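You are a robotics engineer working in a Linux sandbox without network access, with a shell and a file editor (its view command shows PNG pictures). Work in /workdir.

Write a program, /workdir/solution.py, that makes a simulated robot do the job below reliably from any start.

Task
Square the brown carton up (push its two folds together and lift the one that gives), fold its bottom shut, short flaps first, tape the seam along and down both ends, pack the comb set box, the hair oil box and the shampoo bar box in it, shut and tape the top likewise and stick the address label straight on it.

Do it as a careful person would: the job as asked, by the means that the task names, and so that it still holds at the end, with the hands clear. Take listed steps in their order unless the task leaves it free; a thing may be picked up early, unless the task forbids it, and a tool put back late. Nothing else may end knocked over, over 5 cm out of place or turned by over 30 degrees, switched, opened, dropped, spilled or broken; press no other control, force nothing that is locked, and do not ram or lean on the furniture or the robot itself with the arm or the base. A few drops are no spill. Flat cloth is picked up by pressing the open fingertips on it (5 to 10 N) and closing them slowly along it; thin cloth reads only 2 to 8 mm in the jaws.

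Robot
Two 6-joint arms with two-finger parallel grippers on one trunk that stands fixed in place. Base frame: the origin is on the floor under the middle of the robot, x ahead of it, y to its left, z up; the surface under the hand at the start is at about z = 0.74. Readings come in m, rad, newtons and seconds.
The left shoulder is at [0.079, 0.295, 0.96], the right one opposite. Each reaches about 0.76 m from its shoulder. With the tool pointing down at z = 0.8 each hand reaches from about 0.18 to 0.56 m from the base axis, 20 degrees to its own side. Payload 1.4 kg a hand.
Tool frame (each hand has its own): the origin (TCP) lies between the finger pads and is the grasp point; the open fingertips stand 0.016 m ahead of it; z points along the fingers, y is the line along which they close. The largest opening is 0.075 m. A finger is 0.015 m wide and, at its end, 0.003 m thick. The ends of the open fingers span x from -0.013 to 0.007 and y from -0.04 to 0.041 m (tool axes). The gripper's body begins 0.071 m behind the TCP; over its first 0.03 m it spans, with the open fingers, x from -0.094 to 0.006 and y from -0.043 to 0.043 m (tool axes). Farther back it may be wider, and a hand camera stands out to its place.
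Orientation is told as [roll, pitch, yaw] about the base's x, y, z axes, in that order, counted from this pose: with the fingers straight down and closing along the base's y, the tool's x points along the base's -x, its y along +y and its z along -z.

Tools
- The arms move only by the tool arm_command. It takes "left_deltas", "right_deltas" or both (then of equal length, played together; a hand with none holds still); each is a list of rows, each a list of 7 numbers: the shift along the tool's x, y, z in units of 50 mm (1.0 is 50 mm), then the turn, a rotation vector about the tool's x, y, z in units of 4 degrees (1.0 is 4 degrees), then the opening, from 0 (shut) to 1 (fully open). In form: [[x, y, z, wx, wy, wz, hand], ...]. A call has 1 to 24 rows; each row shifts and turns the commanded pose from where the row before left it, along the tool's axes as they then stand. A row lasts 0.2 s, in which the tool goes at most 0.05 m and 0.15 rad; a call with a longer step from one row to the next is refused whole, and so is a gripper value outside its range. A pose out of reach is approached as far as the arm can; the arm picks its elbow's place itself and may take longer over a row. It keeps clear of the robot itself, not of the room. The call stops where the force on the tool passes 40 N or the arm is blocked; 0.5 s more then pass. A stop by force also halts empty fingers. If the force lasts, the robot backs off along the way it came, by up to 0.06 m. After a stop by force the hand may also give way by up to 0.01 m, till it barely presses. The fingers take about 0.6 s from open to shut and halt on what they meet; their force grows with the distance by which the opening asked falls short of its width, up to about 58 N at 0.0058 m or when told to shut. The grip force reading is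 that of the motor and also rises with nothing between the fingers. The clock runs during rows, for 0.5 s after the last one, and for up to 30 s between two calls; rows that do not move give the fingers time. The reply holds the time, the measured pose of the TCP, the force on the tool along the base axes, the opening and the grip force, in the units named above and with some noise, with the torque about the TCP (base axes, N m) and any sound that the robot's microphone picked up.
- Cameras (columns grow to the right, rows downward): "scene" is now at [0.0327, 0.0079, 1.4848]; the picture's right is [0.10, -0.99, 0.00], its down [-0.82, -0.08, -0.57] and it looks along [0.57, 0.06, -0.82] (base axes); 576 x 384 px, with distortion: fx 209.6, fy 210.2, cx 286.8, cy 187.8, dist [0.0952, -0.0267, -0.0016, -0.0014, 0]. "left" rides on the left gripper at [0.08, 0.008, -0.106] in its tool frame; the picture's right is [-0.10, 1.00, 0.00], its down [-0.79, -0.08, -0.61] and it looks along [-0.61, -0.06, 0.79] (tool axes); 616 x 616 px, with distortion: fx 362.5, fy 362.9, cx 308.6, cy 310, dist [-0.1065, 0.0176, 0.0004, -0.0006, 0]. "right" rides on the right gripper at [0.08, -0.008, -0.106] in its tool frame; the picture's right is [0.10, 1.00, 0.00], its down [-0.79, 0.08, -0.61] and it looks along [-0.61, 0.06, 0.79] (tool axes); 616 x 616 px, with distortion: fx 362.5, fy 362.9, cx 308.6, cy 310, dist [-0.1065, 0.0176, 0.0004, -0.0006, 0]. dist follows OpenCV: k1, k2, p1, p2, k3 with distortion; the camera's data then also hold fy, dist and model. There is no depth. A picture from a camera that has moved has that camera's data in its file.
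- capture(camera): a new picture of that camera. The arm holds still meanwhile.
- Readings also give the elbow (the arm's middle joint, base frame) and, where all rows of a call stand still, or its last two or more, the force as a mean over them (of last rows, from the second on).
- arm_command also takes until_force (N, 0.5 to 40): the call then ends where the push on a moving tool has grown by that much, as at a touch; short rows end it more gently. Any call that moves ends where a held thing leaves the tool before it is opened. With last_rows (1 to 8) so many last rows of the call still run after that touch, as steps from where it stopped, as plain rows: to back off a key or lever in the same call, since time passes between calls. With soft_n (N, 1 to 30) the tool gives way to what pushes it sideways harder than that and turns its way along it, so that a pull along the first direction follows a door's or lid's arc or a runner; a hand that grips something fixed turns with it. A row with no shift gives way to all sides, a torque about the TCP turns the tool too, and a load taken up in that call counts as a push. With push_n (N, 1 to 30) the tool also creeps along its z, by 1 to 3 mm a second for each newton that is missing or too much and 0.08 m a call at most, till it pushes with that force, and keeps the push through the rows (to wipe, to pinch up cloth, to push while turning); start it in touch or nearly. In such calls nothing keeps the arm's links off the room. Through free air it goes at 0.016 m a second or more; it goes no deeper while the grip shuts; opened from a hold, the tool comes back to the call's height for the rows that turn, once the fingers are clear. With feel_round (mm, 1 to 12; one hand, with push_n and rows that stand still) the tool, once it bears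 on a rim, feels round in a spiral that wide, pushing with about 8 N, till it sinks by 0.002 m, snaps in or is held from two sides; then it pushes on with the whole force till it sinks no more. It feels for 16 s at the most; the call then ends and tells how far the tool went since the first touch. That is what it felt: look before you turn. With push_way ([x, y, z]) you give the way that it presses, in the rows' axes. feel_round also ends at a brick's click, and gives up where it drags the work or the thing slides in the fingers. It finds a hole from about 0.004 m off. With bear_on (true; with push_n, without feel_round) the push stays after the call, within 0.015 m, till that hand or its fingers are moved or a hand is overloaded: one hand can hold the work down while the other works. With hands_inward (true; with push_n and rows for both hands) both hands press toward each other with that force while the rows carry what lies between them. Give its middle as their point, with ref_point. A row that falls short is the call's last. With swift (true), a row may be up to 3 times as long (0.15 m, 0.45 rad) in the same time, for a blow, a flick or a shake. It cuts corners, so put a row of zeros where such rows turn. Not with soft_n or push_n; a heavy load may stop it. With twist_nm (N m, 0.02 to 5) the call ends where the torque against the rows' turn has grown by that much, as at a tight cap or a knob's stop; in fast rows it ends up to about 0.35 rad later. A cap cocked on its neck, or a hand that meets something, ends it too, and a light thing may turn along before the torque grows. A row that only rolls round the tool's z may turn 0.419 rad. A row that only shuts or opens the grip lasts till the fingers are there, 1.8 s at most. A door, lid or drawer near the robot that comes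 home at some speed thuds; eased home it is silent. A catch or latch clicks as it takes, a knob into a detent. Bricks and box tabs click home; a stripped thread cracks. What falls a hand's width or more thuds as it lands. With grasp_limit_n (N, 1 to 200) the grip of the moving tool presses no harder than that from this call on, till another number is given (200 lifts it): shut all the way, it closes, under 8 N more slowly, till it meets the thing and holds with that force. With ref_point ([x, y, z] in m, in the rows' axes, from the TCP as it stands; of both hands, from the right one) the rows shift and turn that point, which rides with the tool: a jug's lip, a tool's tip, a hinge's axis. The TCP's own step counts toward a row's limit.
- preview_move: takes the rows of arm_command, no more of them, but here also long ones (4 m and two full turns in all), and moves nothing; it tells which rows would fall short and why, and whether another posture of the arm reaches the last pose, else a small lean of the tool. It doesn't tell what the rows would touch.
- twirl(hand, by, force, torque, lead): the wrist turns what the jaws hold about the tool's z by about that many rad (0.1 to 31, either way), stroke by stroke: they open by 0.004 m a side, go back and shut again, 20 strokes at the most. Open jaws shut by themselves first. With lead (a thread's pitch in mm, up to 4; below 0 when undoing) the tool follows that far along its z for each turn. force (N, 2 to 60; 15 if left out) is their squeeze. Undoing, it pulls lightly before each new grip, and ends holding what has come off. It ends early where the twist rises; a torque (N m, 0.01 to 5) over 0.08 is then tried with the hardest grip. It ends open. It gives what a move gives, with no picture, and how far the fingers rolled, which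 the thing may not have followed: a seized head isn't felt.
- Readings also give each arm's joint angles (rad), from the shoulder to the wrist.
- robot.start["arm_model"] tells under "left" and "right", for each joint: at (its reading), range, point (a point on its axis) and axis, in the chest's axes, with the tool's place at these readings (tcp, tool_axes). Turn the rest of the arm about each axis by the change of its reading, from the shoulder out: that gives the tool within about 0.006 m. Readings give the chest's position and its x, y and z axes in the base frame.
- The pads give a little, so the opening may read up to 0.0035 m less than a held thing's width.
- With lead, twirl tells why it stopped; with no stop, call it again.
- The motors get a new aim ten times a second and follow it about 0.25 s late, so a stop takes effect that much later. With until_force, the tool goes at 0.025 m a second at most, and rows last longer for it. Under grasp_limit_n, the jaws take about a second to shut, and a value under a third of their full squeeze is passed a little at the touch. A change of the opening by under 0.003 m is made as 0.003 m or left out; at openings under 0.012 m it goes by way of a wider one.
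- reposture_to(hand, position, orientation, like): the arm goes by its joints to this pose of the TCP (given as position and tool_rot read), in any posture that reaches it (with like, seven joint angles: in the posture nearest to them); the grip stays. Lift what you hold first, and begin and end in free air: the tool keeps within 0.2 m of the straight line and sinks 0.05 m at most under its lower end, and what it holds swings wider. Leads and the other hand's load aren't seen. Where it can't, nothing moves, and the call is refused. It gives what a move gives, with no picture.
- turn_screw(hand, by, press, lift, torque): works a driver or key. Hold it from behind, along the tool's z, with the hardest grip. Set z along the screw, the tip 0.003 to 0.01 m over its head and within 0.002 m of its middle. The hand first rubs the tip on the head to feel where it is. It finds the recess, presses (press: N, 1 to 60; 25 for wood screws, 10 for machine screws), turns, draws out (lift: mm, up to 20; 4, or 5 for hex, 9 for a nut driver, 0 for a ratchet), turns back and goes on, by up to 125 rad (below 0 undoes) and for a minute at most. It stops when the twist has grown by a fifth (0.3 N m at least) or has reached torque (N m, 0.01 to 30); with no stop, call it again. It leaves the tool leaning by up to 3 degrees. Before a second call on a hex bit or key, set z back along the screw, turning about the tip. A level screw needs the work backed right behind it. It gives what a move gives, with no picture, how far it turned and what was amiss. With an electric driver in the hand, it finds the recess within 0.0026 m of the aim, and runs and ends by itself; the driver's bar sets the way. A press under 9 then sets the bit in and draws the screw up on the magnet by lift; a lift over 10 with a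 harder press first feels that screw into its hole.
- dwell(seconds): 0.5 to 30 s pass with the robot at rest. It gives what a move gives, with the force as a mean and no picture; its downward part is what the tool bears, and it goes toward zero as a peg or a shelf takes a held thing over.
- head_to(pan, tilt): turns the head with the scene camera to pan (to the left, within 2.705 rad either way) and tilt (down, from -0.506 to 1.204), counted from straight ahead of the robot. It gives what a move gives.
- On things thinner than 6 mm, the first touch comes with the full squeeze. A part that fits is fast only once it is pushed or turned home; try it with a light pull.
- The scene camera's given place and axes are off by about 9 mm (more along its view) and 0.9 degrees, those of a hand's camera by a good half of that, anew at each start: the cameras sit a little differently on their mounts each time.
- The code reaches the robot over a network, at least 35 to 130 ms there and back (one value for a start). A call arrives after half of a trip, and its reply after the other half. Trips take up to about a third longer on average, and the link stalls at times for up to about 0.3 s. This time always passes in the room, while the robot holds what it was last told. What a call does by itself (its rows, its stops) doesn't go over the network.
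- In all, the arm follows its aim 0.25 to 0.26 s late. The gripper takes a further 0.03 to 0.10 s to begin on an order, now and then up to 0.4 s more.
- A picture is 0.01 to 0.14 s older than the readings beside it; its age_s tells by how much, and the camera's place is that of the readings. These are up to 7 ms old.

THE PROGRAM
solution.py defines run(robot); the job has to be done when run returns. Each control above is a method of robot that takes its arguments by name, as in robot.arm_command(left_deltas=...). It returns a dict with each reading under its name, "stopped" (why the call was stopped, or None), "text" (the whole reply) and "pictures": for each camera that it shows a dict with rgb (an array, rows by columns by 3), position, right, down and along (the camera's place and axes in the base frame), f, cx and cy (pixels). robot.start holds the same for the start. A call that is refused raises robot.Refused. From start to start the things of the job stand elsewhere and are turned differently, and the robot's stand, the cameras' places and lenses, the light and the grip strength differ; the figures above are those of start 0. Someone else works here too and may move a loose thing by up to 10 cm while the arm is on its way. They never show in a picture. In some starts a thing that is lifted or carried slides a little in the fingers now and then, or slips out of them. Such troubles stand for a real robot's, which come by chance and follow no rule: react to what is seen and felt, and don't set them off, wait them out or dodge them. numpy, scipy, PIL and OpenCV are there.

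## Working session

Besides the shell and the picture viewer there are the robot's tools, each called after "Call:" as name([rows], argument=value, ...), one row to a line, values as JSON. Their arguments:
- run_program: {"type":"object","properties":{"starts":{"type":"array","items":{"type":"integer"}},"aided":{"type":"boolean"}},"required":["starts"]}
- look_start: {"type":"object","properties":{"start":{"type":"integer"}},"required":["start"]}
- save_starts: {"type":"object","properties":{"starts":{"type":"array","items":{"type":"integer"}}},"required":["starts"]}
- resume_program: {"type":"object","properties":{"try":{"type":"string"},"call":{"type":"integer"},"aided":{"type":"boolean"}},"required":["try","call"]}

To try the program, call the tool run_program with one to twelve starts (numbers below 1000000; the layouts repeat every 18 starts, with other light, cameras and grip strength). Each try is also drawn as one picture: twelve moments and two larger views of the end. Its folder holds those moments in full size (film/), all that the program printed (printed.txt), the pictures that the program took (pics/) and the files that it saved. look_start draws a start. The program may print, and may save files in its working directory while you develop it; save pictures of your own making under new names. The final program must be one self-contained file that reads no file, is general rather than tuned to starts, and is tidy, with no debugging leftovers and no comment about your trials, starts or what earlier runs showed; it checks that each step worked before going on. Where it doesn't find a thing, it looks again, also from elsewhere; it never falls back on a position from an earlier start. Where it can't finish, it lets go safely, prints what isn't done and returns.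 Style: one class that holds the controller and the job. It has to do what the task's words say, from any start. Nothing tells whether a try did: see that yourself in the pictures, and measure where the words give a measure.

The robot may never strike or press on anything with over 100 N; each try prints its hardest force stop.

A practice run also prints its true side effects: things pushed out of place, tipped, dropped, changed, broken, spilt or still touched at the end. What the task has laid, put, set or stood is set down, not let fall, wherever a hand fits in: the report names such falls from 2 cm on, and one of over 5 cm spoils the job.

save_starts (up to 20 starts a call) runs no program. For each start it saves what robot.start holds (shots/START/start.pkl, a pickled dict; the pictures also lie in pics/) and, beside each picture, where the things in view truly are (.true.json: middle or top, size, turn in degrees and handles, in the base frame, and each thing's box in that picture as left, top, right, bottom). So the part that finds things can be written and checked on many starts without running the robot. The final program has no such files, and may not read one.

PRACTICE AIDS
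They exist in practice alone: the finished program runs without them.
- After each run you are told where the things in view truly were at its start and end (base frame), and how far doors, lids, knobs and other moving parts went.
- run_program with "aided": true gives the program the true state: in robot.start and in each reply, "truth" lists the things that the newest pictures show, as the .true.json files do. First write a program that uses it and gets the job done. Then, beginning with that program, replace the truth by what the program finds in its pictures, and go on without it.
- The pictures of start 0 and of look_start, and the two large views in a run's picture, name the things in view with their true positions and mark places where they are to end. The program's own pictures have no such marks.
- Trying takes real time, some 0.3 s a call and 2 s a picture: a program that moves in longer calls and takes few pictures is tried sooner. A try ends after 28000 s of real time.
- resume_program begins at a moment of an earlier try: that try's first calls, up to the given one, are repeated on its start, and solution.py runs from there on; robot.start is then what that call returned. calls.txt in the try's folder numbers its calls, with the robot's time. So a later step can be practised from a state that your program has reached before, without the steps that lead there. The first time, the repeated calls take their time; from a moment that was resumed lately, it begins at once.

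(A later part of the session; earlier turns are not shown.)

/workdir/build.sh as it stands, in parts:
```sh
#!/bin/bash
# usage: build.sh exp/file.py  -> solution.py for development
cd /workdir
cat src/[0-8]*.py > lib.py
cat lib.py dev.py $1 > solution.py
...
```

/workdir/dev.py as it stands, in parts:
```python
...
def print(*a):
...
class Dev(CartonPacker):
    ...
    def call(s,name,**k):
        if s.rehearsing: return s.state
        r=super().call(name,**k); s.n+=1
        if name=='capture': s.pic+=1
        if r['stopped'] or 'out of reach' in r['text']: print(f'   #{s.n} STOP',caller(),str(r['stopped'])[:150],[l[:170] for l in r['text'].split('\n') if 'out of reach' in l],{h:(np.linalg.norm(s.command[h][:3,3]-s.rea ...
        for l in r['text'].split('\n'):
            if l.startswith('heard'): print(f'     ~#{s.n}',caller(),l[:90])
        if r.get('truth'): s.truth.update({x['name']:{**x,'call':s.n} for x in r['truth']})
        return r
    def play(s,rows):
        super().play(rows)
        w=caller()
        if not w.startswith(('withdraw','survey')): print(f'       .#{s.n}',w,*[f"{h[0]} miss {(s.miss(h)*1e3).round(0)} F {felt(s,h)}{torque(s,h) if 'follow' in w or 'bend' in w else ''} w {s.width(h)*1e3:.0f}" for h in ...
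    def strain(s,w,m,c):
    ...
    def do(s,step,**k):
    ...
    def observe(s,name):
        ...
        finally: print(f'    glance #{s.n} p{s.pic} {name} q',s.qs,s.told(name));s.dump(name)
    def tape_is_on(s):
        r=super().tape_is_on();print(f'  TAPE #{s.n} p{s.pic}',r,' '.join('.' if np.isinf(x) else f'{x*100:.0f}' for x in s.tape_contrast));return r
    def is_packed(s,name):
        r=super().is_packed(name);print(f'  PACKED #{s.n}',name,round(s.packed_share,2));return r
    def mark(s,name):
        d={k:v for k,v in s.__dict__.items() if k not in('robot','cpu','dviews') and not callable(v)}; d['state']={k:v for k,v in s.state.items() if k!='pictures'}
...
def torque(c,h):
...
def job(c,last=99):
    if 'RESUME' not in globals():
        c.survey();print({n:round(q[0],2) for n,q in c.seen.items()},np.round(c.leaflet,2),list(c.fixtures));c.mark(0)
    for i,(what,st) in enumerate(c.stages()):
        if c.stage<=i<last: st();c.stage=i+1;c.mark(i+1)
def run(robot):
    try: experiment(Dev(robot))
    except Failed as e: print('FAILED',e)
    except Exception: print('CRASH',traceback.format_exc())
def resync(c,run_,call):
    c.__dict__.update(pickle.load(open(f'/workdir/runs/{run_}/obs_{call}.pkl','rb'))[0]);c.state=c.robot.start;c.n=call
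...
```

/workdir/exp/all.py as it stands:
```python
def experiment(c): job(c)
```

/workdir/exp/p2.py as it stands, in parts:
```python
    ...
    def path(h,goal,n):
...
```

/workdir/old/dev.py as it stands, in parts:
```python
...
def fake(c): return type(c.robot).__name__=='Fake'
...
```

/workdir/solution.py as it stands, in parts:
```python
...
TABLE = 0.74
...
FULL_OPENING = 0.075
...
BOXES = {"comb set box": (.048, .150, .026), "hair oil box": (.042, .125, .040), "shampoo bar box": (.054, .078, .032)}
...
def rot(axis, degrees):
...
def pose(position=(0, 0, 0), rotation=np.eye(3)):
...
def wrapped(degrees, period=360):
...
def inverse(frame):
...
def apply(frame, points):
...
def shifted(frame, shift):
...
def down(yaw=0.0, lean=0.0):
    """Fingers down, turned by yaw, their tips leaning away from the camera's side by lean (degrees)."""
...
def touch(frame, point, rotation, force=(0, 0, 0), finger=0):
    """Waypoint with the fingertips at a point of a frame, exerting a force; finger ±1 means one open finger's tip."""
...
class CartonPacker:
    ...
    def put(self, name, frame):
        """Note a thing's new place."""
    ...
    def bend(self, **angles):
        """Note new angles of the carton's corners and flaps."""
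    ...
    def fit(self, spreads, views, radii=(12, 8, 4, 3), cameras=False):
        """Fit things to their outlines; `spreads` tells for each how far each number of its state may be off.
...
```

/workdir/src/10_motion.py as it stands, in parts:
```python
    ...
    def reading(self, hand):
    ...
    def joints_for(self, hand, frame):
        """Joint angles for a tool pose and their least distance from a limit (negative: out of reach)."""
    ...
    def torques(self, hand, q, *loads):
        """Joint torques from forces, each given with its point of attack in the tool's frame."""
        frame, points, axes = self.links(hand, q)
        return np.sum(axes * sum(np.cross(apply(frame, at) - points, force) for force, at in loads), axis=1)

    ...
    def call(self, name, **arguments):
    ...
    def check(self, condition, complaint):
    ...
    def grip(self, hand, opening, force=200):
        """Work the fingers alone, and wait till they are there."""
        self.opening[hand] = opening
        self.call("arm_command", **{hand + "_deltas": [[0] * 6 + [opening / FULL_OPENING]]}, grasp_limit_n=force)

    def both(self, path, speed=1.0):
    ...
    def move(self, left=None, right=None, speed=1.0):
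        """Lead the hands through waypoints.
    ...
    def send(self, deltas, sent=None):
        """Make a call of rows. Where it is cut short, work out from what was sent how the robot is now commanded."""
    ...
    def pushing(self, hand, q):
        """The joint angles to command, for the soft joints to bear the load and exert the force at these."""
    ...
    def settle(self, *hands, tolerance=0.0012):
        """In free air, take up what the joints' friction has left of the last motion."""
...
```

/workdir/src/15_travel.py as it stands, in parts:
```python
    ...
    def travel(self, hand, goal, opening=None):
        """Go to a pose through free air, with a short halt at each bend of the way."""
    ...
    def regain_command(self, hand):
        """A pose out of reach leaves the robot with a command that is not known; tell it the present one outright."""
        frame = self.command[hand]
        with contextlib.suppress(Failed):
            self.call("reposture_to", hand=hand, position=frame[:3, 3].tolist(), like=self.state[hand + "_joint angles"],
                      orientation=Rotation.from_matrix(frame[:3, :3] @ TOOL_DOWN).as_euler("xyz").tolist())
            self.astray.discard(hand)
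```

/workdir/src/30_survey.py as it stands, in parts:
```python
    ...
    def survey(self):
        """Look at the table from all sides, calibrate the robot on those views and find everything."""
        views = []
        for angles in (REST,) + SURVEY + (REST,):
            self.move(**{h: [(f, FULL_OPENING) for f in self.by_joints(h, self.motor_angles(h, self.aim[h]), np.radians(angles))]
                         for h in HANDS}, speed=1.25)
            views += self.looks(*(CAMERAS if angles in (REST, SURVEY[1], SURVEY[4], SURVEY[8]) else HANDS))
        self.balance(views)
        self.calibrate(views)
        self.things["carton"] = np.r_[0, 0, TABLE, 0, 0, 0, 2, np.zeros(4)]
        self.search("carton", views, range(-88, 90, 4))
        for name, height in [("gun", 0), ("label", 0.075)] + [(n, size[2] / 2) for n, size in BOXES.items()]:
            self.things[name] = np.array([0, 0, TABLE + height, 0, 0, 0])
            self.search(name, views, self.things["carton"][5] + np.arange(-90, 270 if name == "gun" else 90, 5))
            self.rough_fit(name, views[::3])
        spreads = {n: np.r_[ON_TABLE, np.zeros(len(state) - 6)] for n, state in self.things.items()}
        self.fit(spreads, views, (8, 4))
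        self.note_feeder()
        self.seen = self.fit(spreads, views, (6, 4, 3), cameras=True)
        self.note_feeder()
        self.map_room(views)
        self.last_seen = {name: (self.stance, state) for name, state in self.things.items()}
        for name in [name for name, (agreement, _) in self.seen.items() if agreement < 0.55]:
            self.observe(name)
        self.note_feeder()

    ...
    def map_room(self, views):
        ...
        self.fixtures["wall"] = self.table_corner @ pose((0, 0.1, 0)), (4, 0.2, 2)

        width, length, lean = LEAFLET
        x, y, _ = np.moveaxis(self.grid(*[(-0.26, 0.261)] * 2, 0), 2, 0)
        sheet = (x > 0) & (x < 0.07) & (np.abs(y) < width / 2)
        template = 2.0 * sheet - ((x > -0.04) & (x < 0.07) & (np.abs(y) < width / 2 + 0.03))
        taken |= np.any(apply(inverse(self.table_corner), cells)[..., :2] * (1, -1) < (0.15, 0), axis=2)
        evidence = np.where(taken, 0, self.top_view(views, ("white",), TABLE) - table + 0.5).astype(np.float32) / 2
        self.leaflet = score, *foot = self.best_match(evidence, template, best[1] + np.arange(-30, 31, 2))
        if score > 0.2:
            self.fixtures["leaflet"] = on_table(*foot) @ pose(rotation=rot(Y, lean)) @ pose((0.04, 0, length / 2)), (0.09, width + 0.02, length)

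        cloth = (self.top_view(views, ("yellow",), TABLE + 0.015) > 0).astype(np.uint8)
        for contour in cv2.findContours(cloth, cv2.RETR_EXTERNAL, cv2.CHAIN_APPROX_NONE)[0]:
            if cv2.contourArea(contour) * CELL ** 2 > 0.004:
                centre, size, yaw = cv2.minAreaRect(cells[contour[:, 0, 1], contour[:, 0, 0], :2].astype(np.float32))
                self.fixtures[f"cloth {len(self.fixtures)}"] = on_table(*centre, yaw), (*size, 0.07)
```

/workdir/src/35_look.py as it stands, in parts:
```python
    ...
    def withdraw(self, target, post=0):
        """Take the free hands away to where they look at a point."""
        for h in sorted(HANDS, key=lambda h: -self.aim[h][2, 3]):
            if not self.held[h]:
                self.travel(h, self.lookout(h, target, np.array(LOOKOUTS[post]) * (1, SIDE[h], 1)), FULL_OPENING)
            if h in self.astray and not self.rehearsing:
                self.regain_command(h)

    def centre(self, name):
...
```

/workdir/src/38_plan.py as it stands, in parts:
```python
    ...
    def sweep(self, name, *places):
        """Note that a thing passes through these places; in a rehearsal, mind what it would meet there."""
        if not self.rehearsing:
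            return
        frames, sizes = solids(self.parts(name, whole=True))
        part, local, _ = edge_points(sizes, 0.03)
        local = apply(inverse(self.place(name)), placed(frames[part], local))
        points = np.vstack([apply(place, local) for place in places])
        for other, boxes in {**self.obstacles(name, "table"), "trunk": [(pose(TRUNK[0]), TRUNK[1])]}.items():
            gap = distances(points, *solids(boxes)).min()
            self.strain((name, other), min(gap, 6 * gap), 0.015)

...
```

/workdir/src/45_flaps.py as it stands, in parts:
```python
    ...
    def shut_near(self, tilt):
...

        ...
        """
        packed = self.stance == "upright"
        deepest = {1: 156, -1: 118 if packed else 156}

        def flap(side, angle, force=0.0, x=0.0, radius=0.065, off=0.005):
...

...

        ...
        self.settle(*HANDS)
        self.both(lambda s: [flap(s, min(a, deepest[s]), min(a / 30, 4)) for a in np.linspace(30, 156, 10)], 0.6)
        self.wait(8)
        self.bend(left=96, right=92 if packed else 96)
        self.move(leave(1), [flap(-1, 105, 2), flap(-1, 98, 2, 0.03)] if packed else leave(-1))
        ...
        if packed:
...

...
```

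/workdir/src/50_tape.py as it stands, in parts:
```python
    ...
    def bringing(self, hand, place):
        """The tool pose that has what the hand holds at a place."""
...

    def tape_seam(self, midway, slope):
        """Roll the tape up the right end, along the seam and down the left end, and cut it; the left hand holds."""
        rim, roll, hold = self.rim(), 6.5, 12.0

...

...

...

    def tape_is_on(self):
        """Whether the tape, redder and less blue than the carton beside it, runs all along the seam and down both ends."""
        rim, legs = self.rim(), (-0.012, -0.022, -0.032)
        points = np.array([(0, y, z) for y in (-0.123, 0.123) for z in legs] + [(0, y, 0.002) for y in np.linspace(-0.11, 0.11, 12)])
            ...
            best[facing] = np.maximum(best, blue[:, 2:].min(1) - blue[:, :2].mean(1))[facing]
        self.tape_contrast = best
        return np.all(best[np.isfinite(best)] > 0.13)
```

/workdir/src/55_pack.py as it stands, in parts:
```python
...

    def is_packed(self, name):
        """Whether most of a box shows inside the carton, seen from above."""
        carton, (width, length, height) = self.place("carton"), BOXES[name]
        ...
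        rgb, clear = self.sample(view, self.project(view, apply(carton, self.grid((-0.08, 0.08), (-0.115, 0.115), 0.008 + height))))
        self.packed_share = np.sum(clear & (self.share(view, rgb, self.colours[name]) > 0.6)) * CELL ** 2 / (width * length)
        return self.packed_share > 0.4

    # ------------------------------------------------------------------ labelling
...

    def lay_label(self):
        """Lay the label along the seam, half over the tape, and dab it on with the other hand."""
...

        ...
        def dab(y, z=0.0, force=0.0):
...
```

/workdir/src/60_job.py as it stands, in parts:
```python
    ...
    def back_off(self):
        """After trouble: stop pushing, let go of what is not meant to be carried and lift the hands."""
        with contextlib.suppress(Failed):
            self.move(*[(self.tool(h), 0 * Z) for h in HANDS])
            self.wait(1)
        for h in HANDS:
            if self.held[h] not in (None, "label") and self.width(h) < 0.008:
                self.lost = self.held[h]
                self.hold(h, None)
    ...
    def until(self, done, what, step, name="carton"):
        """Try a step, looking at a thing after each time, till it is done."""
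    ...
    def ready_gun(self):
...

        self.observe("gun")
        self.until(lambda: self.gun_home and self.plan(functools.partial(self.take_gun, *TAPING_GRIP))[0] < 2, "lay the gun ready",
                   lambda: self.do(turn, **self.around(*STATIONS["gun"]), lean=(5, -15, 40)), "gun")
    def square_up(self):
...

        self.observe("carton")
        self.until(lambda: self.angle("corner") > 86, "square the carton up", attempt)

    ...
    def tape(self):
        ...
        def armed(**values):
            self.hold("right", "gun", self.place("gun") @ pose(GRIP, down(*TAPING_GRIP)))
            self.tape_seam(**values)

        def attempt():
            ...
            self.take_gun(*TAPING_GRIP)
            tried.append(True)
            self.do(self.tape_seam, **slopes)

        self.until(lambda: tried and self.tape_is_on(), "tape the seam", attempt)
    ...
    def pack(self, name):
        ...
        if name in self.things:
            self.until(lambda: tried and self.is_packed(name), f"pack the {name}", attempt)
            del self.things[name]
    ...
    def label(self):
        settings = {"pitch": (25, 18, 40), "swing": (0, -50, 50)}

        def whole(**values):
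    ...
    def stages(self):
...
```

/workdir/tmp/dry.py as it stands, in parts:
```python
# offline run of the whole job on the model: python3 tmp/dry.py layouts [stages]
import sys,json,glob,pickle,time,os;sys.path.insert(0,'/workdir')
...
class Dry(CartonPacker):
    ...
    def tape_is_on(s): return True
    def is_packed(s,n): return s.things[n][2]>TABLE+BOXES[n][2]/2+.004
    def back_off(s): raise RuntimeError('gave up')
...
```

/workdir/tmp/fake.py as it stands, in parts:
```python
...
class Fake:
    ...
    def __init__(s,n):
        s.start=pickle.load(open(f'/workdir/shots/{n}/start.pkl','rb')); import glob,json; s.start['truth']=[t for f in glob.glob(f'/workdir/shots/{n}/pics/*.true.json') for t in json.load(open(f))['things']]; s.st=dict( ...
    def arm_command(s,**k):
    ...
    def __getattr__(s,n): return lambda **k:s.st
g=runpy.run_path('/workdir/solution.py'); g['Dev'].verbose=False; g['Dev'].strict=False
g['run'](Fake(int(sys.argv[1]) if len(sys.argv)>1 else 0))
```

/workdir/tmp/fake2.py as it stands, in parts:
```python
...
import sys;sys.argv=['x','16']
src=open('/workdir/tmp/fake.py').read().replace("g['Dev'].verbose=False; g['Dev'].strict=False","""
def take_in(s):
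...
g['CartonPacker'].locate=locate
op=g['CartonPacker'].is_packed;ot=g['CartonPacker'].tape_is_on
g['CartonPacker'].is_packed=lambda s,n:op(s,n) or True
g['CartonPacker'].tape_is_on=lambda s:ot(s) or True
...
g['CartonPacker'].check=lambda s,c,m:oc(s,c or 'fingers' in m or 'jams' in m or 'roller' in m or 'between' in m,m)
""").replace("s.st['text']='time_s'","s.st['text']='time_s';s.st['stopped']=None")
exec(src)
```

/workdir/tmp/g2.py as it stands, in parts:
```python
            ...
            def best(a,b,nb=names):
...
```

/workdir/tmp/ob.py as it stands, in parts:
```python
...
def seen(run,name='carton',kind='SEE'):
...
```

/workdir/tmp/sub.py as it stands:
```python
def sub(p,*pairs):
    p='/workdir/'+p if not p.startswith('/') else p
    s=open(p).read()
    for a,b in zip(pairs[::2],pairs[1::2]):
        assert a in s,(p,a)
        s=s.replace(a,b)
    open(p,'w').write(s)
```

```bash
cd /workdir && python3 - <<'E'
import sys;sys.path.insert(0,'tmp')
from sub import sub
sub('src/10_motion.py','''        self.call("arm_command", **{hand + "_deltas": [[0] * 6 + [opening / FULL_OPENING]]}, grasp_limit_n=force)
''','''        self.send({hand + "_deltas": [[0] * 6 + [opening / FULL_OPENING]], "grasp_limit_n": force})
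''')
sub('src/15_travel.py','''        """A pose out of reach leaves the robot with a command that is not known; tell it the present one outright."""
        frame = self.command[hand]
        with contextlib.suppress(Failed):
''','''        """A pose out of reach leaves the robot with a command that is not known; tell it the present one outright."""
        frame = self.command[hand]
        lag = self.joints_for(hand, frame)[0] - self.pushing(hand, self.joints_for(hand, self.reading(hand))[0])
        if hand not in self.astray and np.abs(lag).max() < 0.045:
            return
        with contextlib.suppress(Failed):
''')
sub('src/35_look.py','''            if h in self.astray and not self.rehearsing:
''','''            if not self.rehearsing:
''')
sub('src/30_survey.py','''        self.seen = self.fit(''','''        seen = self.fit(''','''        for name in [name for name, (agreement, _) in self.seen.items() if agreement < 0.55]:
            self.observe(name)
''','''        for name, (agreement, _) in seen.items():
            if agreement < 0.55:
                self.observe(name)
''','self.leaflet = score, *foot =','score, *foot =')
sub('src/38_plan.py','''        with contextlib.suppress(Failed):
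            step(**values)
        self.__dict__.update(before, rehearsing=False)
        return''','''        try:
            with contextlib.suppress(Failed):
                step(**values)
        finally:
            self.__dict__.update(before, rehearsing=False)
        return''')
sub('src/45_flaps.py','deepest = {1: 156, -1: 118 if packed else 156}','deepest = {1: 149, -1: 118 if packed else 149}',
 'np.linspace(30, 156, 10)','np.linspace(30, 149, 10)','self.bend(left=96, right=92 if packed else 96)','self.bend(left=93, right=93)')
sub('src/50_tape.py','def tape_seam(self, midway, slope):','def tape_seam(self, roll, midway, slope):',
'''cut it; the left hand holds."""
        rim, roll, hold = self.rim(), 6.5, 12.0''','''cut it.

        The roller presses with the force `roll`, while the left hand holds the carton.
        """
        rim, hold = self.rim(), 12.0''',
'''    def tape_is_on(self):
        """Whether the tape, redder and less blue than the carton beside it, runs all along the seam and down both ends."""
''','''    def tape_contrast(self):
        """How much redder and less blue than the carton beside them are points down both ends, and points along the seam."""
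''','''        self.tape_contrast = best
        return np.all(best[np.isfinite(best)] > 0.13)
''','''        return best[:6], best[6:]

    def tape_is_on(self):
        return all(np.all(contrast[np.isfinite(contrast)] > least) for contrast, least in zip(self.tape_contrast(), (0.08, 0.3)))
''')
sub('src/55_pack.py','''    def is_packed(self, name):
        """Whether most of a box shows inside the carton, seen from above."""''','''    def packed_share(self, name):
        """How much of a box shows inside the carton, seen from above."""''',
'''        self.packed_share = np.sum(''','''        return np.sum(''','''        return self.packed_share > 0.4
''','')
s=open('src/55_pack.py').read()
s=s[:s.index('    def lay_label(self):')]+'''    def dab(self, place, x, y):
        """Press on the label with closed fingertips; wiping would drag the carton along."""
        def tips(z, force=0.0):
            return touch(self.rim(), (*apply(inverse(self.rim()) @ place, (x, y, 0))[:2], 0.002 + z), down(40, 20), -force * Z)

        return [tips(0.012), tips(0), tips(0, 5), tips(0, 5), tips(0), tips(0.012)]

    def lay_label(self):
        """Lay the label along the seam, half over the tape, and let go while the other hand presses it on."""
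        place = self.rim() @ pose((0.035, 0, 0.002), rot(Z, -90))

        def end(x, z, tip):
            return self.bringing("left", place @ pose((x, 0, z), rot(Y, tip)) @ pose(0.043 * X))

        self.touched = ("carton", "label")
        self.travel("left", end(-0.035, 0.075, 0))
        self.settle("left")
        self.move(left=[end(-0.03, 0.05, 0), end(-0.036, 0.03, 2), end(-0.041, 0.014, 5), end(-0.043, 0.009, 7)], speed=0.3)
        leaving = [end(-0.05, 0.009, 7), end(-0.07, 0.009, 7), end(-0.1, 0.025, 7)]
        self.hold("left", None)
        self.put("label", place)
        self.travel("right", shifted(self.dab(place, 0.045, 0)[0][0], 0.02 * Z), 0.0)
        self.move(right=self.dab(place, 0.045, 0) + self.dab(place, 0.02, 0) + self.dab(place, 0.01, 0)[:3], speed=0.5)
        self.move(left=[0.012] + leaving, speed=0.2)
        self.move(right=self.dab(place, 0.01, 0)[4:], speed=0.5)

    def press_label(self):
        """Dab all over the label, going on from the end that is stuck."""
        place = self.place("label") @ pose(rotation=rot(Z, 0 if self.place("label")[:3, 0] @ self.rim()[:3, 1] < 0 else 180))
        self.touched = ("carton", "label")
        self.travel("right", shifted(self.dab(place, 0.047, 0.02)[0][0], 0.02 * Z), 0.0)
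        for x in np.linspace(0.047, -0.047, 6):
            self.move(right=self.dab(place, x, 0.02) + self.dab(place, x, -0.02), speed=0.5)
        self.move(right=shifted(self.aim["right"], 0.03 * Z))
'''
open('src/55_pack.py','w').write(s)
sub('src/60_job.py','''            self.tape_seam(**values)
''','''            self.tape_seam(6.5, **values)
''','''            tried.append(True)
            self.do(self.tape_seam, **slopes)
''','''            tried.append(min(6.5 + 0.7 * len(tried), 8))
            self.do(functools.partial(self.tape_seam, tried[-1]), **slopes)
''','tried and self.is_packed(name)','tried and self.packed_share(name) > 0.4',
'''        settings = {"pitch": (25, 18, 40), "swing": (0, -50, 50)}
''','''        settings, pressed = {"pitch": (25, 18, 40), "swing": (0, -50, 50)}, []
''','''        self.observe("carton")
        label = inverse''','''        self.until(lambda: pressed, "press the label on", lambda: pressed.append(self.do(self.press_label)))
        self.observe("label")
        label = inverse''')
open('src/60_job.py','a').write('''
    def run(self):
        undone = [("find the things", self.survey)] + self.stages()
        try:
            while undone:
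                undone[0][1]()
                del undone[0]
        except Exception as trouble:
            print(f"Giving up: {trouble}.")
            print("Not done: " + "; ".join(what for what, _ in undone) + ".")
            for step in (self.back_off, self.clear_up, self.return_gun, lambda: self.withdraw(self.centre("carton"))):
                with contextlib.suppress(Exception):
                    step()
        else:
            print("The carton is packed, taped and labelled.")
''')
sub('src/60_job.py','''        self.observe("gun")
        self.until(lambda: np.all(np.abs(wrapped(self.things["gun"]''','''        self.check(self.gun_home, "the gun was not moved")
        self.observe("gun")
        self.until(lambda: np.all(np.abs(wrapped(self.things["gun"]''')
open('src/90_run.py','w').write('''

def run(robot):
    CartonPacker(robot).run()
''')
sub('dev.py','''    def tape_is_on(s):
        r=super().tape_is_on();print(f'  TAPE #{s.n} p{s.pic}',r,' '.join('.' if np.isinf(x) else f'{x*100:.0f}' for x in s.tape_contrast));return r
    def is_packed(s,name):
        r=super().is_packed(name);print(f'  PACKED #{s.n}',name,round(s.packed_share,2));return r
''','''    def tape_contrast(s):
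        r=super().tape_contrast();print(f'  TAPE #{s.n} p{s.pic}',' '.join('.' if np.isinf(x) else f'{x*100:.0f}' for x in np.concatenate(r)));return r
    def packed_share(s,name):
        r=super().packed_share(name);print(f'  PACKED #{s.n}',name,round(r,2));return r
''','''c.survey();print({n:round(q[0],2) for n,q in c.seen.items()},np.round(c.leaflet,2),list(c.fixtures));c.mark(0)''','''c.survey();print(list(c.fixtures));c.mark(0)''',
'''        r=super().call(name,**k); s.n+=1
''','''        r=super().call(name,**k); s.n+=1
        if name=='reposture_to': print(f'   #{s.n} REGAIN',k['hand'])
''',"{torque(s,h) if 'follow' in w or 'bend' in w else ''}","")
sub('tmp/dry.py',"def is_packed(s,n): return s.things[n][2]>TABLE+BOXES[n][2]/2+.004","def packed_share(s,n): return s.things[n][2]>TABLE+BOXES[n][2]/2+.004\n    def regain_command(s,h): pass")
sub('tmp/fake2.py',"op=g['CartonPacker'].is_packed;","op=g['CartonPacker'].packed_share;","g['CartonPacker'].is_packed=lambda s,n:op(s,n) or True","g['CartonPacker'].packed_share=lambda s,n:op(s,n)+1")
open('final.sh','w').write('#!/bin/bash\n# the clean program\ncd /workdir; cat src/[0-9]*.py > solution.py; python3 -c "import ast;ast.parse(open(\'solution.py\').read())"\n')
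open('exp/r.py','w').write("RESUME='078_start44 12'\ndef experiment(c): job(c)\n")
E
chmod +x final.sh; ./build.sh exp/all.py; python3 tmp/fake2.py 2>&1 | tail -5; grep -E "Trouble|FAILED|CRASH|MARK 13|REGAIN" /tmp/fake/log.txt | cut -c1-200; grep "MARK 12" runs/078_start44/log.txt; ./build.sh exp/r.py
```

```text
   #309 REGAIN right
   #312 REGAIN right
   #720 REGAIN right
   #723 REGAIN right
=== MARK 13 at call 837 t=0 cpu=98
=== MARK 12 at call 965 t=1436 cpu=178
```

Call:
resume_program(try="078_start44", call=965, aided=true)

```text
start 44: the program ran to its end; ended at 1533 s after 60 calls; force stops 0; side effects: none; picture: runs/079_start44/film.png
truly, at the start (base frame, m): brown carton middle [0.366, 0.101, 0.742], turned -86.0 degrees; comb set box middle [0.261, 0.355, 0.753], turned 88.0 degrees; brown carton inside top [0.322, 0.098, 0.828], turned -86.0 degrees; hair oil box middle [0.337, 0.308, 0.76], turned -93.0 degrees; shampoo bar box middle [0.424, 0.287, 0.756], turned -92.0 degrees; address label middle [0.506, 0.295, 0.815], turned -88.0 degrees; brown carton back bottom flap middle [0.285, -0.075, 0.752], turned to 0.0 degrees (shut 90.0, open 0.0); brown carton front bottom flap middle [0.273, 0.094, 0.742], turned to 0.0 degrees (shut 90.0, open 0.0); brown carton left bottom flap middle [0.274, 0.13, 0.749], turned to 0.0 degrees (shut 90.0, open 0.0); brown carton back wall middle [0.378, -0.068, 0.752], turned to 178.0 degrees (shut 90.0, open 0.0); brown carton left wall middle [0.364, 0.136, 0.749], turned to 2.0 degrees (shut 90.0, open 0.0); brown carton back top flap middle [0.472, -0.061, 0.752], turned to 0.0 degrees (shut 90.0, open 0.0); brown carton front top flap middle [0.46, 0.108, 0.742], turned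 to 0.0 degrees (shut 90.0, open 0.0); brown carton left top flap middle [0.453, 0.143, 0.749], turned to 0.0 degrees (shut 90.0, open 0.0); label feeder middle [0.532, 0.296, 0.777], turned -88.0 degrees; red tape gun middle [0.388, -0.332, 0.769], turned -16.0 degrees
truly, at the end (base frame, m): brown carton middle [0.479, 0.021, 0.792], turned -44.0 degrees; address label middle [0.447, -0.02, 0.845], turned -134.0 degrees; brown carton back top flap middle [0.393, -0.078, 0.843], turned to 90.2 degrees (shut 90.0, open 0.0); brown carton back wall middle [0.363, -0.109, 0.792], turned to 92.3 degrees (shut 90.0, open 0.0); brown carton left wall middle [0.333, 0.041, 0.792], turned to 87.7 degrees (shut 90.0, open 0.0); brown carton left top flap middle [0.365, 0.012, 0.833], turned to 98.8 degrees (shut 90.0, open 0.0); red tape gun middle [0.393, -0.331, 0.769], turned -16.0 degrees; brown carton right top flap middle [0.476, -0.1, 0.839], turned to 89.9 degrees (shut 90.0, open 0.0); brown carton front top flap middle [0.449, -0.01, 0.843], turned to 90.0 degrees (shut 90.0, open 0.0); brown carton back bottom flap middle [0.393, -0.078, 0.742], turned to 90.0 degrees (shut 90.0, open 0.0); brown carton right wall middle [0.508, -0.129, 0.792], turned to 87.7 degrees (shut 90.0, open 0.0); label feeder middle [0.532, 0.296, 0.777], turned -88.0 degrees
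truly, parts that move: brown carton back bottom flap turns from 90 (shut) to 0 (open) degrees: 0 at the start, -10.6 to 90 on the way, 90 at the end; brown carton front bottom flap turns from 90 (shut) to 0 (open) degrees: 0 at the start, 0 to 90.8 on the way, 90 at the end; brown carton left bottom flap turns from 90 (shut) to 0 (open) degrees: 0 at the start, -0.8 to 165 on the way, 89.7 at the end; brown carton back wall turns from 90 (shut) to 0 (open) degrees: 178 at the start, 46.2 to 178 on the way, 92.3 at the end; brown carton left wall turns from 90 (shut) to 0 (open) degrees: 2 at the start, 2 to 133.8 on the way, 87.7 at the end; brown carton back top flap turns from 90 (shut) to 0 (open) degrees: 0 at the start, -0.6 to 90.3 on the way, 90.2 at the end; brown carton front top flap turns from 90 (shut) to 0 (open) degrees: 0 at the start, -9.7 to 90 on the way, 90 at the end; brown carton left top flap turns from 90 (shut) to 0 (open) degrees: 0 at the start, 0 to 163 on the way, 98.8 at the end
```

```bash
cd /workdir; cut -c1-130 runs/079_start44/log.txt | tail -24; python3 tmp/lab.py 079_start44 078_start44
```

```text
       .#973 take_label+6 l miss [ 3.  0. -2.] F [-6. -2.  3.] w 30
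    glance #977 p6 label q [0.99] [0.505 0.293] 2.0  off [-1. -2.] -0.0 tilt 0
       .#982 take_label+9 l miss [ 2. -2.  0.] F [ 3.  1. -1.] w 30
       .#987 take_label+11 l miss [-0.  1.  2.] F [-0. -0.  0.] w 13
       .#989 take_label+14 l miss [-0. -1. -3.] F [-3. -0.  1.] w 0
       .#990 lay_label+8 l miss [-1. -1. -2.] F [-0.  0.  0.] w 0
       .#995 lay_label+10 l miss [ 3. -4.  6.] F [ 1. -0. -2.] w 0
       .#996 lay_label+14 r miss [-0. -2.  3.] F [ 0.  0. -2.] w 0
       .#997 lay_label+15 r miss [-2. -5.  4.] F [ 1.  1. -9.] w 0
       .#998 lay_label+16 l miss [-1.  0. -3.] F [-5.  3.  3.] w 12
       .#999 lay_label+17 r miss [-2. -3.  3.] F [-0. -0.  1.] w 0
  SEE #1005 p9 label q [0.97] [ 0.448 -0.023] -44.2  off [ 1. -3.] -0.2 tilt 0
 DO #1005 press_label 0.00 
       .#1006 press_label+4 r miss [-0.  1.  3.] F [-0. -0. -2.] w 0
       .#1007 press_label+6 r miss [-3. -2. -1.] F [-0. -0.  2.] w 0
       .#1008 press_label+6 r miss [-2. -3. -1.] F [-0. -0.  2.] w 0
       .#1009 press_label+6 r miss [-1. -0.  1.] F [-0. -1.  2.] w 0
       .#1010 press_label+6 r miss [-2. -1.  2.] F [ 0. -1.  1.] w 0
       .#1011 press_label+6 r miss [-4. -6. -3.] F [-0. -1.  3.] w 0
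       .#1012 press_label+6 r miss [-4. -3. -1.] F [ 0. -1.  3.] w 0
       .#1013 press_label+7 r miss [-2. -2.  3.] F [-0. -1.  1.] w 0
  SEE #1019 p12 carton q [0.82] [ 0.42  -0.046] 45.8 [93. 90. 94. 90. 92.] TRUE W=88 bb=90 bt=90 fb=90 ft=90 lb=90 lt=99 rb=90 rt=
  SEE #1025 p15 label q [0.97] [ 0.447 -0.022] -44.2  off [ 0. -2.] -0.2 tilt 0
=== MARK 13 at call 1025 t=1533 cpu=2
```

View /workdir/tmp/m.png

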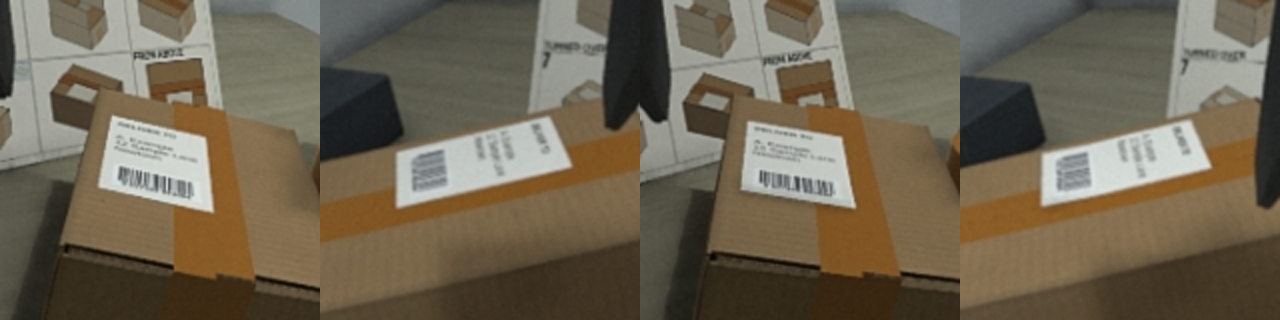

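```bash
cd /workdir && python3 - <<'E'
import sys;sys.path.insert(0,'tmp')
from sub import sub
sub('src/60_job.py','''        self.check(self.gun_home, "the gun was not moved")
''','','''            for step in (self.back_off, self.clear_up, self.return_gun, lambda: self.withdraw(self.centre("carton"))):
''','''            for step in [self.back_off, self.clear_up] + [self.return_gun] * bool(self.gun_home) + [lambda: self.withdraw(self.centre("carton"))]:
''')
E
./final.sh
cat > tmp/fake3.py <<'E'
# the clean program on the kinematic dummy (it must give up cleanly)
import sys;sys.argv=['x','16']
exec(open('/workdir/tmp/fake.py').read().replace("g['Dev'].verbose=False; g['Dev'].strict=False","").replace("s.st['text']='time_s'","s.st['text']='time_s';s.st['stopped']=None"))
E
time timeout 500 python3 tmp/fake3.py | tail -5; tail -25 solution.py; wc solution.py
```

```text
Giving up: the label is not to be found.
Not done: find the things; lay the gun ready; square the carton up; stand it on its top; fold its bottom shut; tape its bottom; turn it over; pack the comb set box; pack the hair oil box; pack the shampoo bar box; fold its top shut; tape its top; put the gun back; stick the label on straight.
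    def stages(self):
        return [("lay the gun ready", self.ready_gun), ("square the carton up", self.square_up),
                ("stand it on its top", self.stand_on_top), ("fold its bottom shut", self.shut), ("tape its bottom", self.tape),
                ("turn it over", self.turn_upright), *[(f"pack the {name}", functools.partial(self.pack, name)) for name in BOXES],
                ("fold its top shut", self.shut), ("tape its top", self.tape), ("put the gun back", self.return_gun),
                ("stick the label on straight", self.label)]

    def run(self):
        undone = [("find the things", self.survey)] + self.stages()
        try:
            while undone:
                undone[0][1]()
                del undone[0]
        except Exception as trouble:
            print(f"Giving up: {trouble}.")
            print("Not done: " + "; ".join(what for what, _ in undone) + ".")
            for step in [self.back_off, self.clear_up] + [self.return_gun] * bool(self.gun_home) + [lambda: self.withdraw(self.centre("carton"))]:
                    step()
        else:
            print("The carton is packed, taped and labelled.")


def run(robot):
    CartonPacker(robot).run()
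  2024  12513 109485 solution.py
real	0m43.593s
user	0m49.516s
sys	0m2.628s
```

Call:
run_program(starts=[43,45,46,47,48,50,51,52,54,55,56,57])

```text
start 43: the program ran to its end; ended at 1519 s after 1020 calls; force stops 0; side effects: none; picture: runs/080_start43/film.png
truly, at the start (base frame, m): brown carton middle [0.488, -0.05, 0.742], turned -95.0 degrees; comb set box middle [0.385, 0.272, 0.753], turned 90.0 degrees; brown carton inside top [0.443, -0.046, 0.828], turned -95.0 degrees; hair oil box middle [0.479, 0.207, 0.76], turned -88.0 degrees; shampoo bar box middle [0.558, 0.168, 0.756], turned -73.0 degrees; address label middle [0.649, 0.185, 0.815], turned -90.0 degrees; brown carton front bottom flap middle [0.394, -0.043, 0.742], turned to 0.0 degrees (shut 90.0, open 0.0); brown carton left bottom flap middle [0.401, -0.008, 0.749], turned to 0.0 degrees (shut 90.0, open 0.0); brown carton back bottom flap middle [0.381, -0.212, 0.752], turned to 0.0 degrees (shut 90.0, open 0.0); brown carton left wall middle [0.491, -0.015, 0.749], turned to 2.0 degrees (shut 90.0, open 0.0); brown carton back wall middle [0.474, -0.219, 0.752], turned to 178.0 degrees (shut 90.0, open 0.0); label feeder middle [0.675, 0.185, 0.777], turned -90.0 degrees; brown carton left top flap middle [0.58, -0.022, 0.749], turned to 0.0 degrees (shut 90.0, open 0.0); brown carton front top flap middle [0.581, -0.057, 0.742], turned to 0.0 degrees (shut 90.0, open 0.0); brown carton back top flap middle [0.568, -0.227, 0.752], turned to 0.0 degrees (shut 90.0, open 0.0)
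truly, at the end (base frame, m): brown carton middle [0.507, -0.018, 0.792], turned -44.0 degrees; hair oil box middle [0.466, 0.263, 0.76], turned -88.0 degrees; address label middle [0.472, -0.059, 0.845], turned -135.0 degrees; brown carton back top flap middle [0.421, -0.116, 0.843], turned to 90.2 degrees (shut 90.0, open 0.0); brown carton back wall middle [0.391, -0.147, 0.792], turned to 92.3 degrees (shut 90.0, open 0.0); brown carton left top flap middle [0.394, -0.026, 0.834], turned to 97.4 degrees (shut 90.0, open 0.0); brown carton right top flap middle [0.505, -0.138, 0.839], turned to 89.9 degrees (shut 90.0, open 0.0); brown carton left wall middle [0.362, 0.002, 0.792], turned to 87.7 degrees (shut 90.0, open 0.0); brown carton front top flap middle [0.477, -0.049, 0.843], turned to 90.0 degrees (shut 90.0, open 0.0); brown carton back bottom flap middle [0.421, -0.116, 0.742], turned to 90.0 degrees (shut 90.0, open 0.0); brown carton right wall middle [0.537, -0.167, 0.792], turned to 87.7 degrees (shut 90.0, open 0.0); red tape gun middle [0.519, -0.428, 0.769], turned -6.0 degrees
truly, parts that move: brown carton front bottom flap turns from 90 (shut) to 0 (open) degrees: 0 at the start, -1.5 to 90.6 on the way, 90 at the end; brown carton left bottom flap turns from 90 (shut) to 0 (open) degrees: 0 at the start, 0 to 163.2 on the way, 89.7 at the end; brown carton back bottom flap turns from 90 (shut) to 0 (open) degrees: 0 at the start, -10.7 to 90.4 on the way, 90 at the end; brown carton left wall turns from 90 (shut) to 0 (open) degrees: 2 at the start, 2 to 132.9 on the way, 87.7 at the end; brown carton back wall turns from 90 (shut) to 0 (open) degrees: 178 at the start, 47.1 to 178 on the way, 92.3 at the end; brown carton left top flap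 turns from 90 (shut) to 0 (open) degrees: 0 at the start, -1.4 to 161.2 on the way, 97.4 at the end; brown carton front top flap turns from 90 (shut) to 0 (open) degrees: 0 at the start, -3.1 to 90 on the way, 90 at the end; brown carton back top flap turns from 90 (shut) to 0 (open) degrees: 0 at the start, -0.4 to 90.3 on the way, 90.2 at the end
Trouble in trying to pack the hair oil box: the hair oil box has been moved.
Trouble in trying to pack the shampoo bar box: the shampoo bar box has been moved.
The carton is packed, taped and labelled.

start 45: the program ran to its end; ended at 1512 s after 965 calls; force stops 0; side effects: none; picture: runs/080_start45/film.png
truly, at the start (base frame, m): brown carton middle [0.423, -0.051, 0.742], turned -85.0 degrees; comb set box middle [0.279, 0.196, 0.753], turned -68.0 degrees; brown carton inside top [0.379, -0.055, 0.828], turned -85.0 degrees; hair oil box middle [0.377, 0.177, 0.76], turned -82.0 degrees; shampoo bar box middle [0.463, 0.181, 0.756], turned 74.0 degrees; address label middle [0.563, 0.205, 0.815], turned -105.0 degrees; brown carton front bottom flap middle [0.33, -0.06, 0.742], turned to 0.0 degrees (shut 90.0, open 0.0); brown carton left bottom flap middle [0.33, -0.024, 0.749], turned to 0.0 degrees (shut 90.0, open 0.0); brown carton back bottom flap middle [0.346, -0.229, 0.752], turned to 0.0 degrees (shut 90.0, open 0.0); brown carton left wall middle [0.42, -0.016, 0.749], turned to 2.0 degrees (shut 90.0, open 0.0); brown carton back wall middle [0.439, -0.22, 0.752], turned to 178.0 degrees (shut 90.0, open 0.0); label feeder middle [0.589, 0.198, 0.777], turned -105.0 degrees; brown carton front top flap middle [0.517, -0.042, 0.742], turned to 0.0 degrees (shut 90.0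, open 0.0); brown carton left top flap middle [0.509, -0.008, 0.749], turned to 0.0 degrees (shut 90.0, open 0.0); brown carton back top flap middle [0.532, -0.211, 0.752], turned to 0.0 degrees (shut 90.0, open 0.0); red tape gun middle [0.446, -0.415, 0.769], turned 14.0 degrees
truly, at the end (base frame, m): brown carton middle [0.499, -0.011, 0.792], turned -42.0 degrees; address label middle [0.462, -0.054, 0.845], turned -133.0 degrees; brown carton back top flap middle [0.416, -0.112, 0.843], turned to 90.2 degrees (shut 90.0, open 0.0); brown carton back wall middle [0.387, -0.144, 0.792], turned to 92.3 degrees (shut 90.0, open 0.0); brown carton left top flap middle [0.385, -0.023, 0.834], turned to 96.3 degrees (shut 90.0, open 0.0); brown carton right top flap middle [0.5, -0.131, 0.839], turned to 90.0 degrees (shut 90.0, open 0.0); brown carton left wall middle [0.352, 0.005, 0.792], turned to 87.7 degrees (shut 90.0, open 0.0); brown carton front top flap middle [0.47, -0.043, 0.843], turned to 90.3 degrees (shut 90.0, open 0.0); brown carton back bottom flap middle [0.416, -0.112, 0.742], turned to 90.0 degrees (shut 90.0, open 0.0); red tape gun middle [0.448, -0.417, 0.769], turned 14.0 degrees; brown carton right wall middle [0.533, -0.159, 0.792], turned to 87.7 degrees (shut 90.0, open 0.0)
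truly, parts that move: brown carton front bottom flap turns from 90 (shut) to 0 (open) degrees: 0 at the start, 0 to 90.6 on the way, 90 at the end; brown carton left bottom flap turns from 90 (shut) to 0 (open) degrees: 0 at the start, 0 to 160.8 on the way, 89.7 at the end; brown carton back bottom flap turns from 90 (shut) to 0 (open) degrees: 0 at the start, -11.6 to 90.4 on the way, 90 at the end; brown carton left wall turns from 90 (shut) to 0 (open) degrees: 2 at the start, 2 to 133.8 on the way, 87.7 at the end; brown carton back wall turns from 90 (shut) to 0 (open) degrees: 178 at the start, 46.2 to 178 on the way, 92.3 at the end; brown carton front top flap turns from 90 (shut) to 0 (open) degrees: 0 at the start, -7.5 to 90.3 on the way, 90.3 at the end; brown carton left top flap turns from 90 (shut) to 0 (open) degrees: 0 at the start, -1 to 159.1 on the way, 96.3 at the end; brown carton back top flap turns from 90 (shut) to 0 (open) degrees: 0 at the start, -0.1 to 90.3 on the way, 90.2 at the end
The carton is packed, taped and labelled.

start 46: the program ran to its end; ended at 1987 s after 1210 calls; force stops 0; side effects: none; picture: runs/080_start46/film.png
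truly, at the start (base frame, m): brown carton middle [0.337, -0.001, 0.742], turned -95.0 degrees; comb set box middle [0.232, 0.249, 0.753], turned 87.0 degrees; brown carton inside top [0.293, 0.003, 0.828], turned -95.0 degrees; hair oil box middle [0.345, 0.321, 0.76], turned 55.0 degrees; shampoo bar box middle [0.377, 0.18, 0.756], turned -90.0 degrees; address label middle [0.501, 0.229, 0.815], turned -91.0 degrees; brown carton front bottom flap middle [0.244, 0.007, 0.742], turned to 0.0 degrees (shut 90.0, open 0.0); brown carton left bottom flap middle [0.251, 0.042, 0.749], turned to 0.0 degrees (shut 90.0, open 0.0); brown carton back bottom flap middle [0.229, -0.162, 0.752], turned to 0.0 degrees (shut 90.0, open 0.0); brown carton left wall middle [0.34, 0.034, 0.749], turned to 2.0 degrees (shut 90.0, open 0.0); brown carton back wall middle [0.323, -0.17, 0.752], turned to 178.0 degrees (shut 90.0, open 0.0); brown carton front top flap middle [0.431, -0.009, 0.742], turned to 0.0 degrees (shut 90.0, open 0.0); brown carton left top flap middle [0.43, 0.026, 0.749], turned to 0.0 degrees (shut 90.0, open 0.0); brown carton back top flap middle [0.416, -0.178, 0.752], turned to 0.0 degrees (shut 90.0, open 0.0); label feeder middle [0.527, 0.229, 0.777], turned -91.0 degrees; red tape gun middle [0.386, -0.396, 0.769], turned 28.0 degrees
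truly, at the end (base frame, m): brown carton middle [0.484, -0.055, 0.792], turned -50.0 degrees; hair oil box middle [0.345, 0.321, 0.76], turned 55.0 degrees; address label middle [0.445, -0.094, 0.845], turned -142.0 degrees; brown carton back top flap middle [0.388, -0.143, 0.843], turned to 90.2 degrees (shut 90.0, open 0.0); brown carton back wall middle [0.354, -0.171, 0.792], turned to 92.3 degrees (shut 90.0, open 0.0); brown carton right top flap middle [0.468, -0.174, 0.839], turned to 90.0 degrees (shut 90.0, open 0.0); brown carton left top flap middle [0.37, -0.051, 0.834], turned to 96.9 degrees (shut 90.0, open 0.0); brown carton front top flap middle [0.451, -0.082, 0.843], turned to 90.3 degrees (shut 90.0, open 0.0); red tape gun middle [0.398, -0.394, 0.769], turned 27.0 degrees; brown carton back bottom flap middle [0.388, -0.143, 0.742], turned to 90.0 degrees (shut 90.0, open 0.0); brown carton left wall middle [0.341, -0.019, 0.792], turned to 87.7 degrees (shut 90.0, open 0.0); brown carton right wall middle [0.497, -0.206, 0.792], turned to 87.7 degrees (shut 90.0, open 0.0); brown carton front bottom flap middle [0.451, -0.082, 0.742], turned to 90.0 degrees (shut 90.0, open 0.0); label feeder middle [0.525, 0.231, 0.777], turned -93.0 degrees
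truly, parts that move: brown carton front bottom flap turns from 90 (shut) to 0 (open) degrees: 0 at the start, 0 to 90.6 on the way, 90 at the end; brown carton left bottom flap turns from 90 (shut) to 0 (open) degrees: 0 at the start, -1.1 to 160.6 on the way, 89.7 at the end; brown carton back bottom flap turns from 90 (shut) to 0 (open) degrees: 0 at the start, -10.1 to 90.6 on the way, 90 at the end; brown carton left wall turns from 90 (shut) to 0 (open) degrees: 2 at the start, 2 to 135 on the way, 87.7 at the end; brown carton back wall turns from 90 (shut) to 0 (open) degrees: 178 at the start, 45 to 178 on the way, 92.3 at the end; brown carton front top flap turns from 90 (shut) to 0 (open) degrees: 0 at the start, -10.7 to 90.3 on the way, 90.3 at the end; brown carton left top flap turns from 90 (shut) to 0 (open) degrees: 0 at the start, -0.9 to 160.3 on the way, 96.9 at the end; brown carton back top flap turns from 90 (shut) to 0 (open) degrees: 0 at the start, -1 to 90.3 on the way, 90.2 at the end
Trouble in trying to lay the gun ready: the arms were stopped (stopped in row 5 (right hand): the held thing left the tool).
Trouble in trying to tape the seam: the arms were stopped (right hand out of reach, approached as far as the arm can: row 9 (row 9: the arm would meet the other arm).
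Trouble in trying to pack the hair oil box: the hair oil box has been moved.
The carton is packed, taped and labelled.

start 47: the program ran to its end; ended at 1476 s after 984 calls; force stops 0; side effects: none; picture: runs/080_start47/film.png
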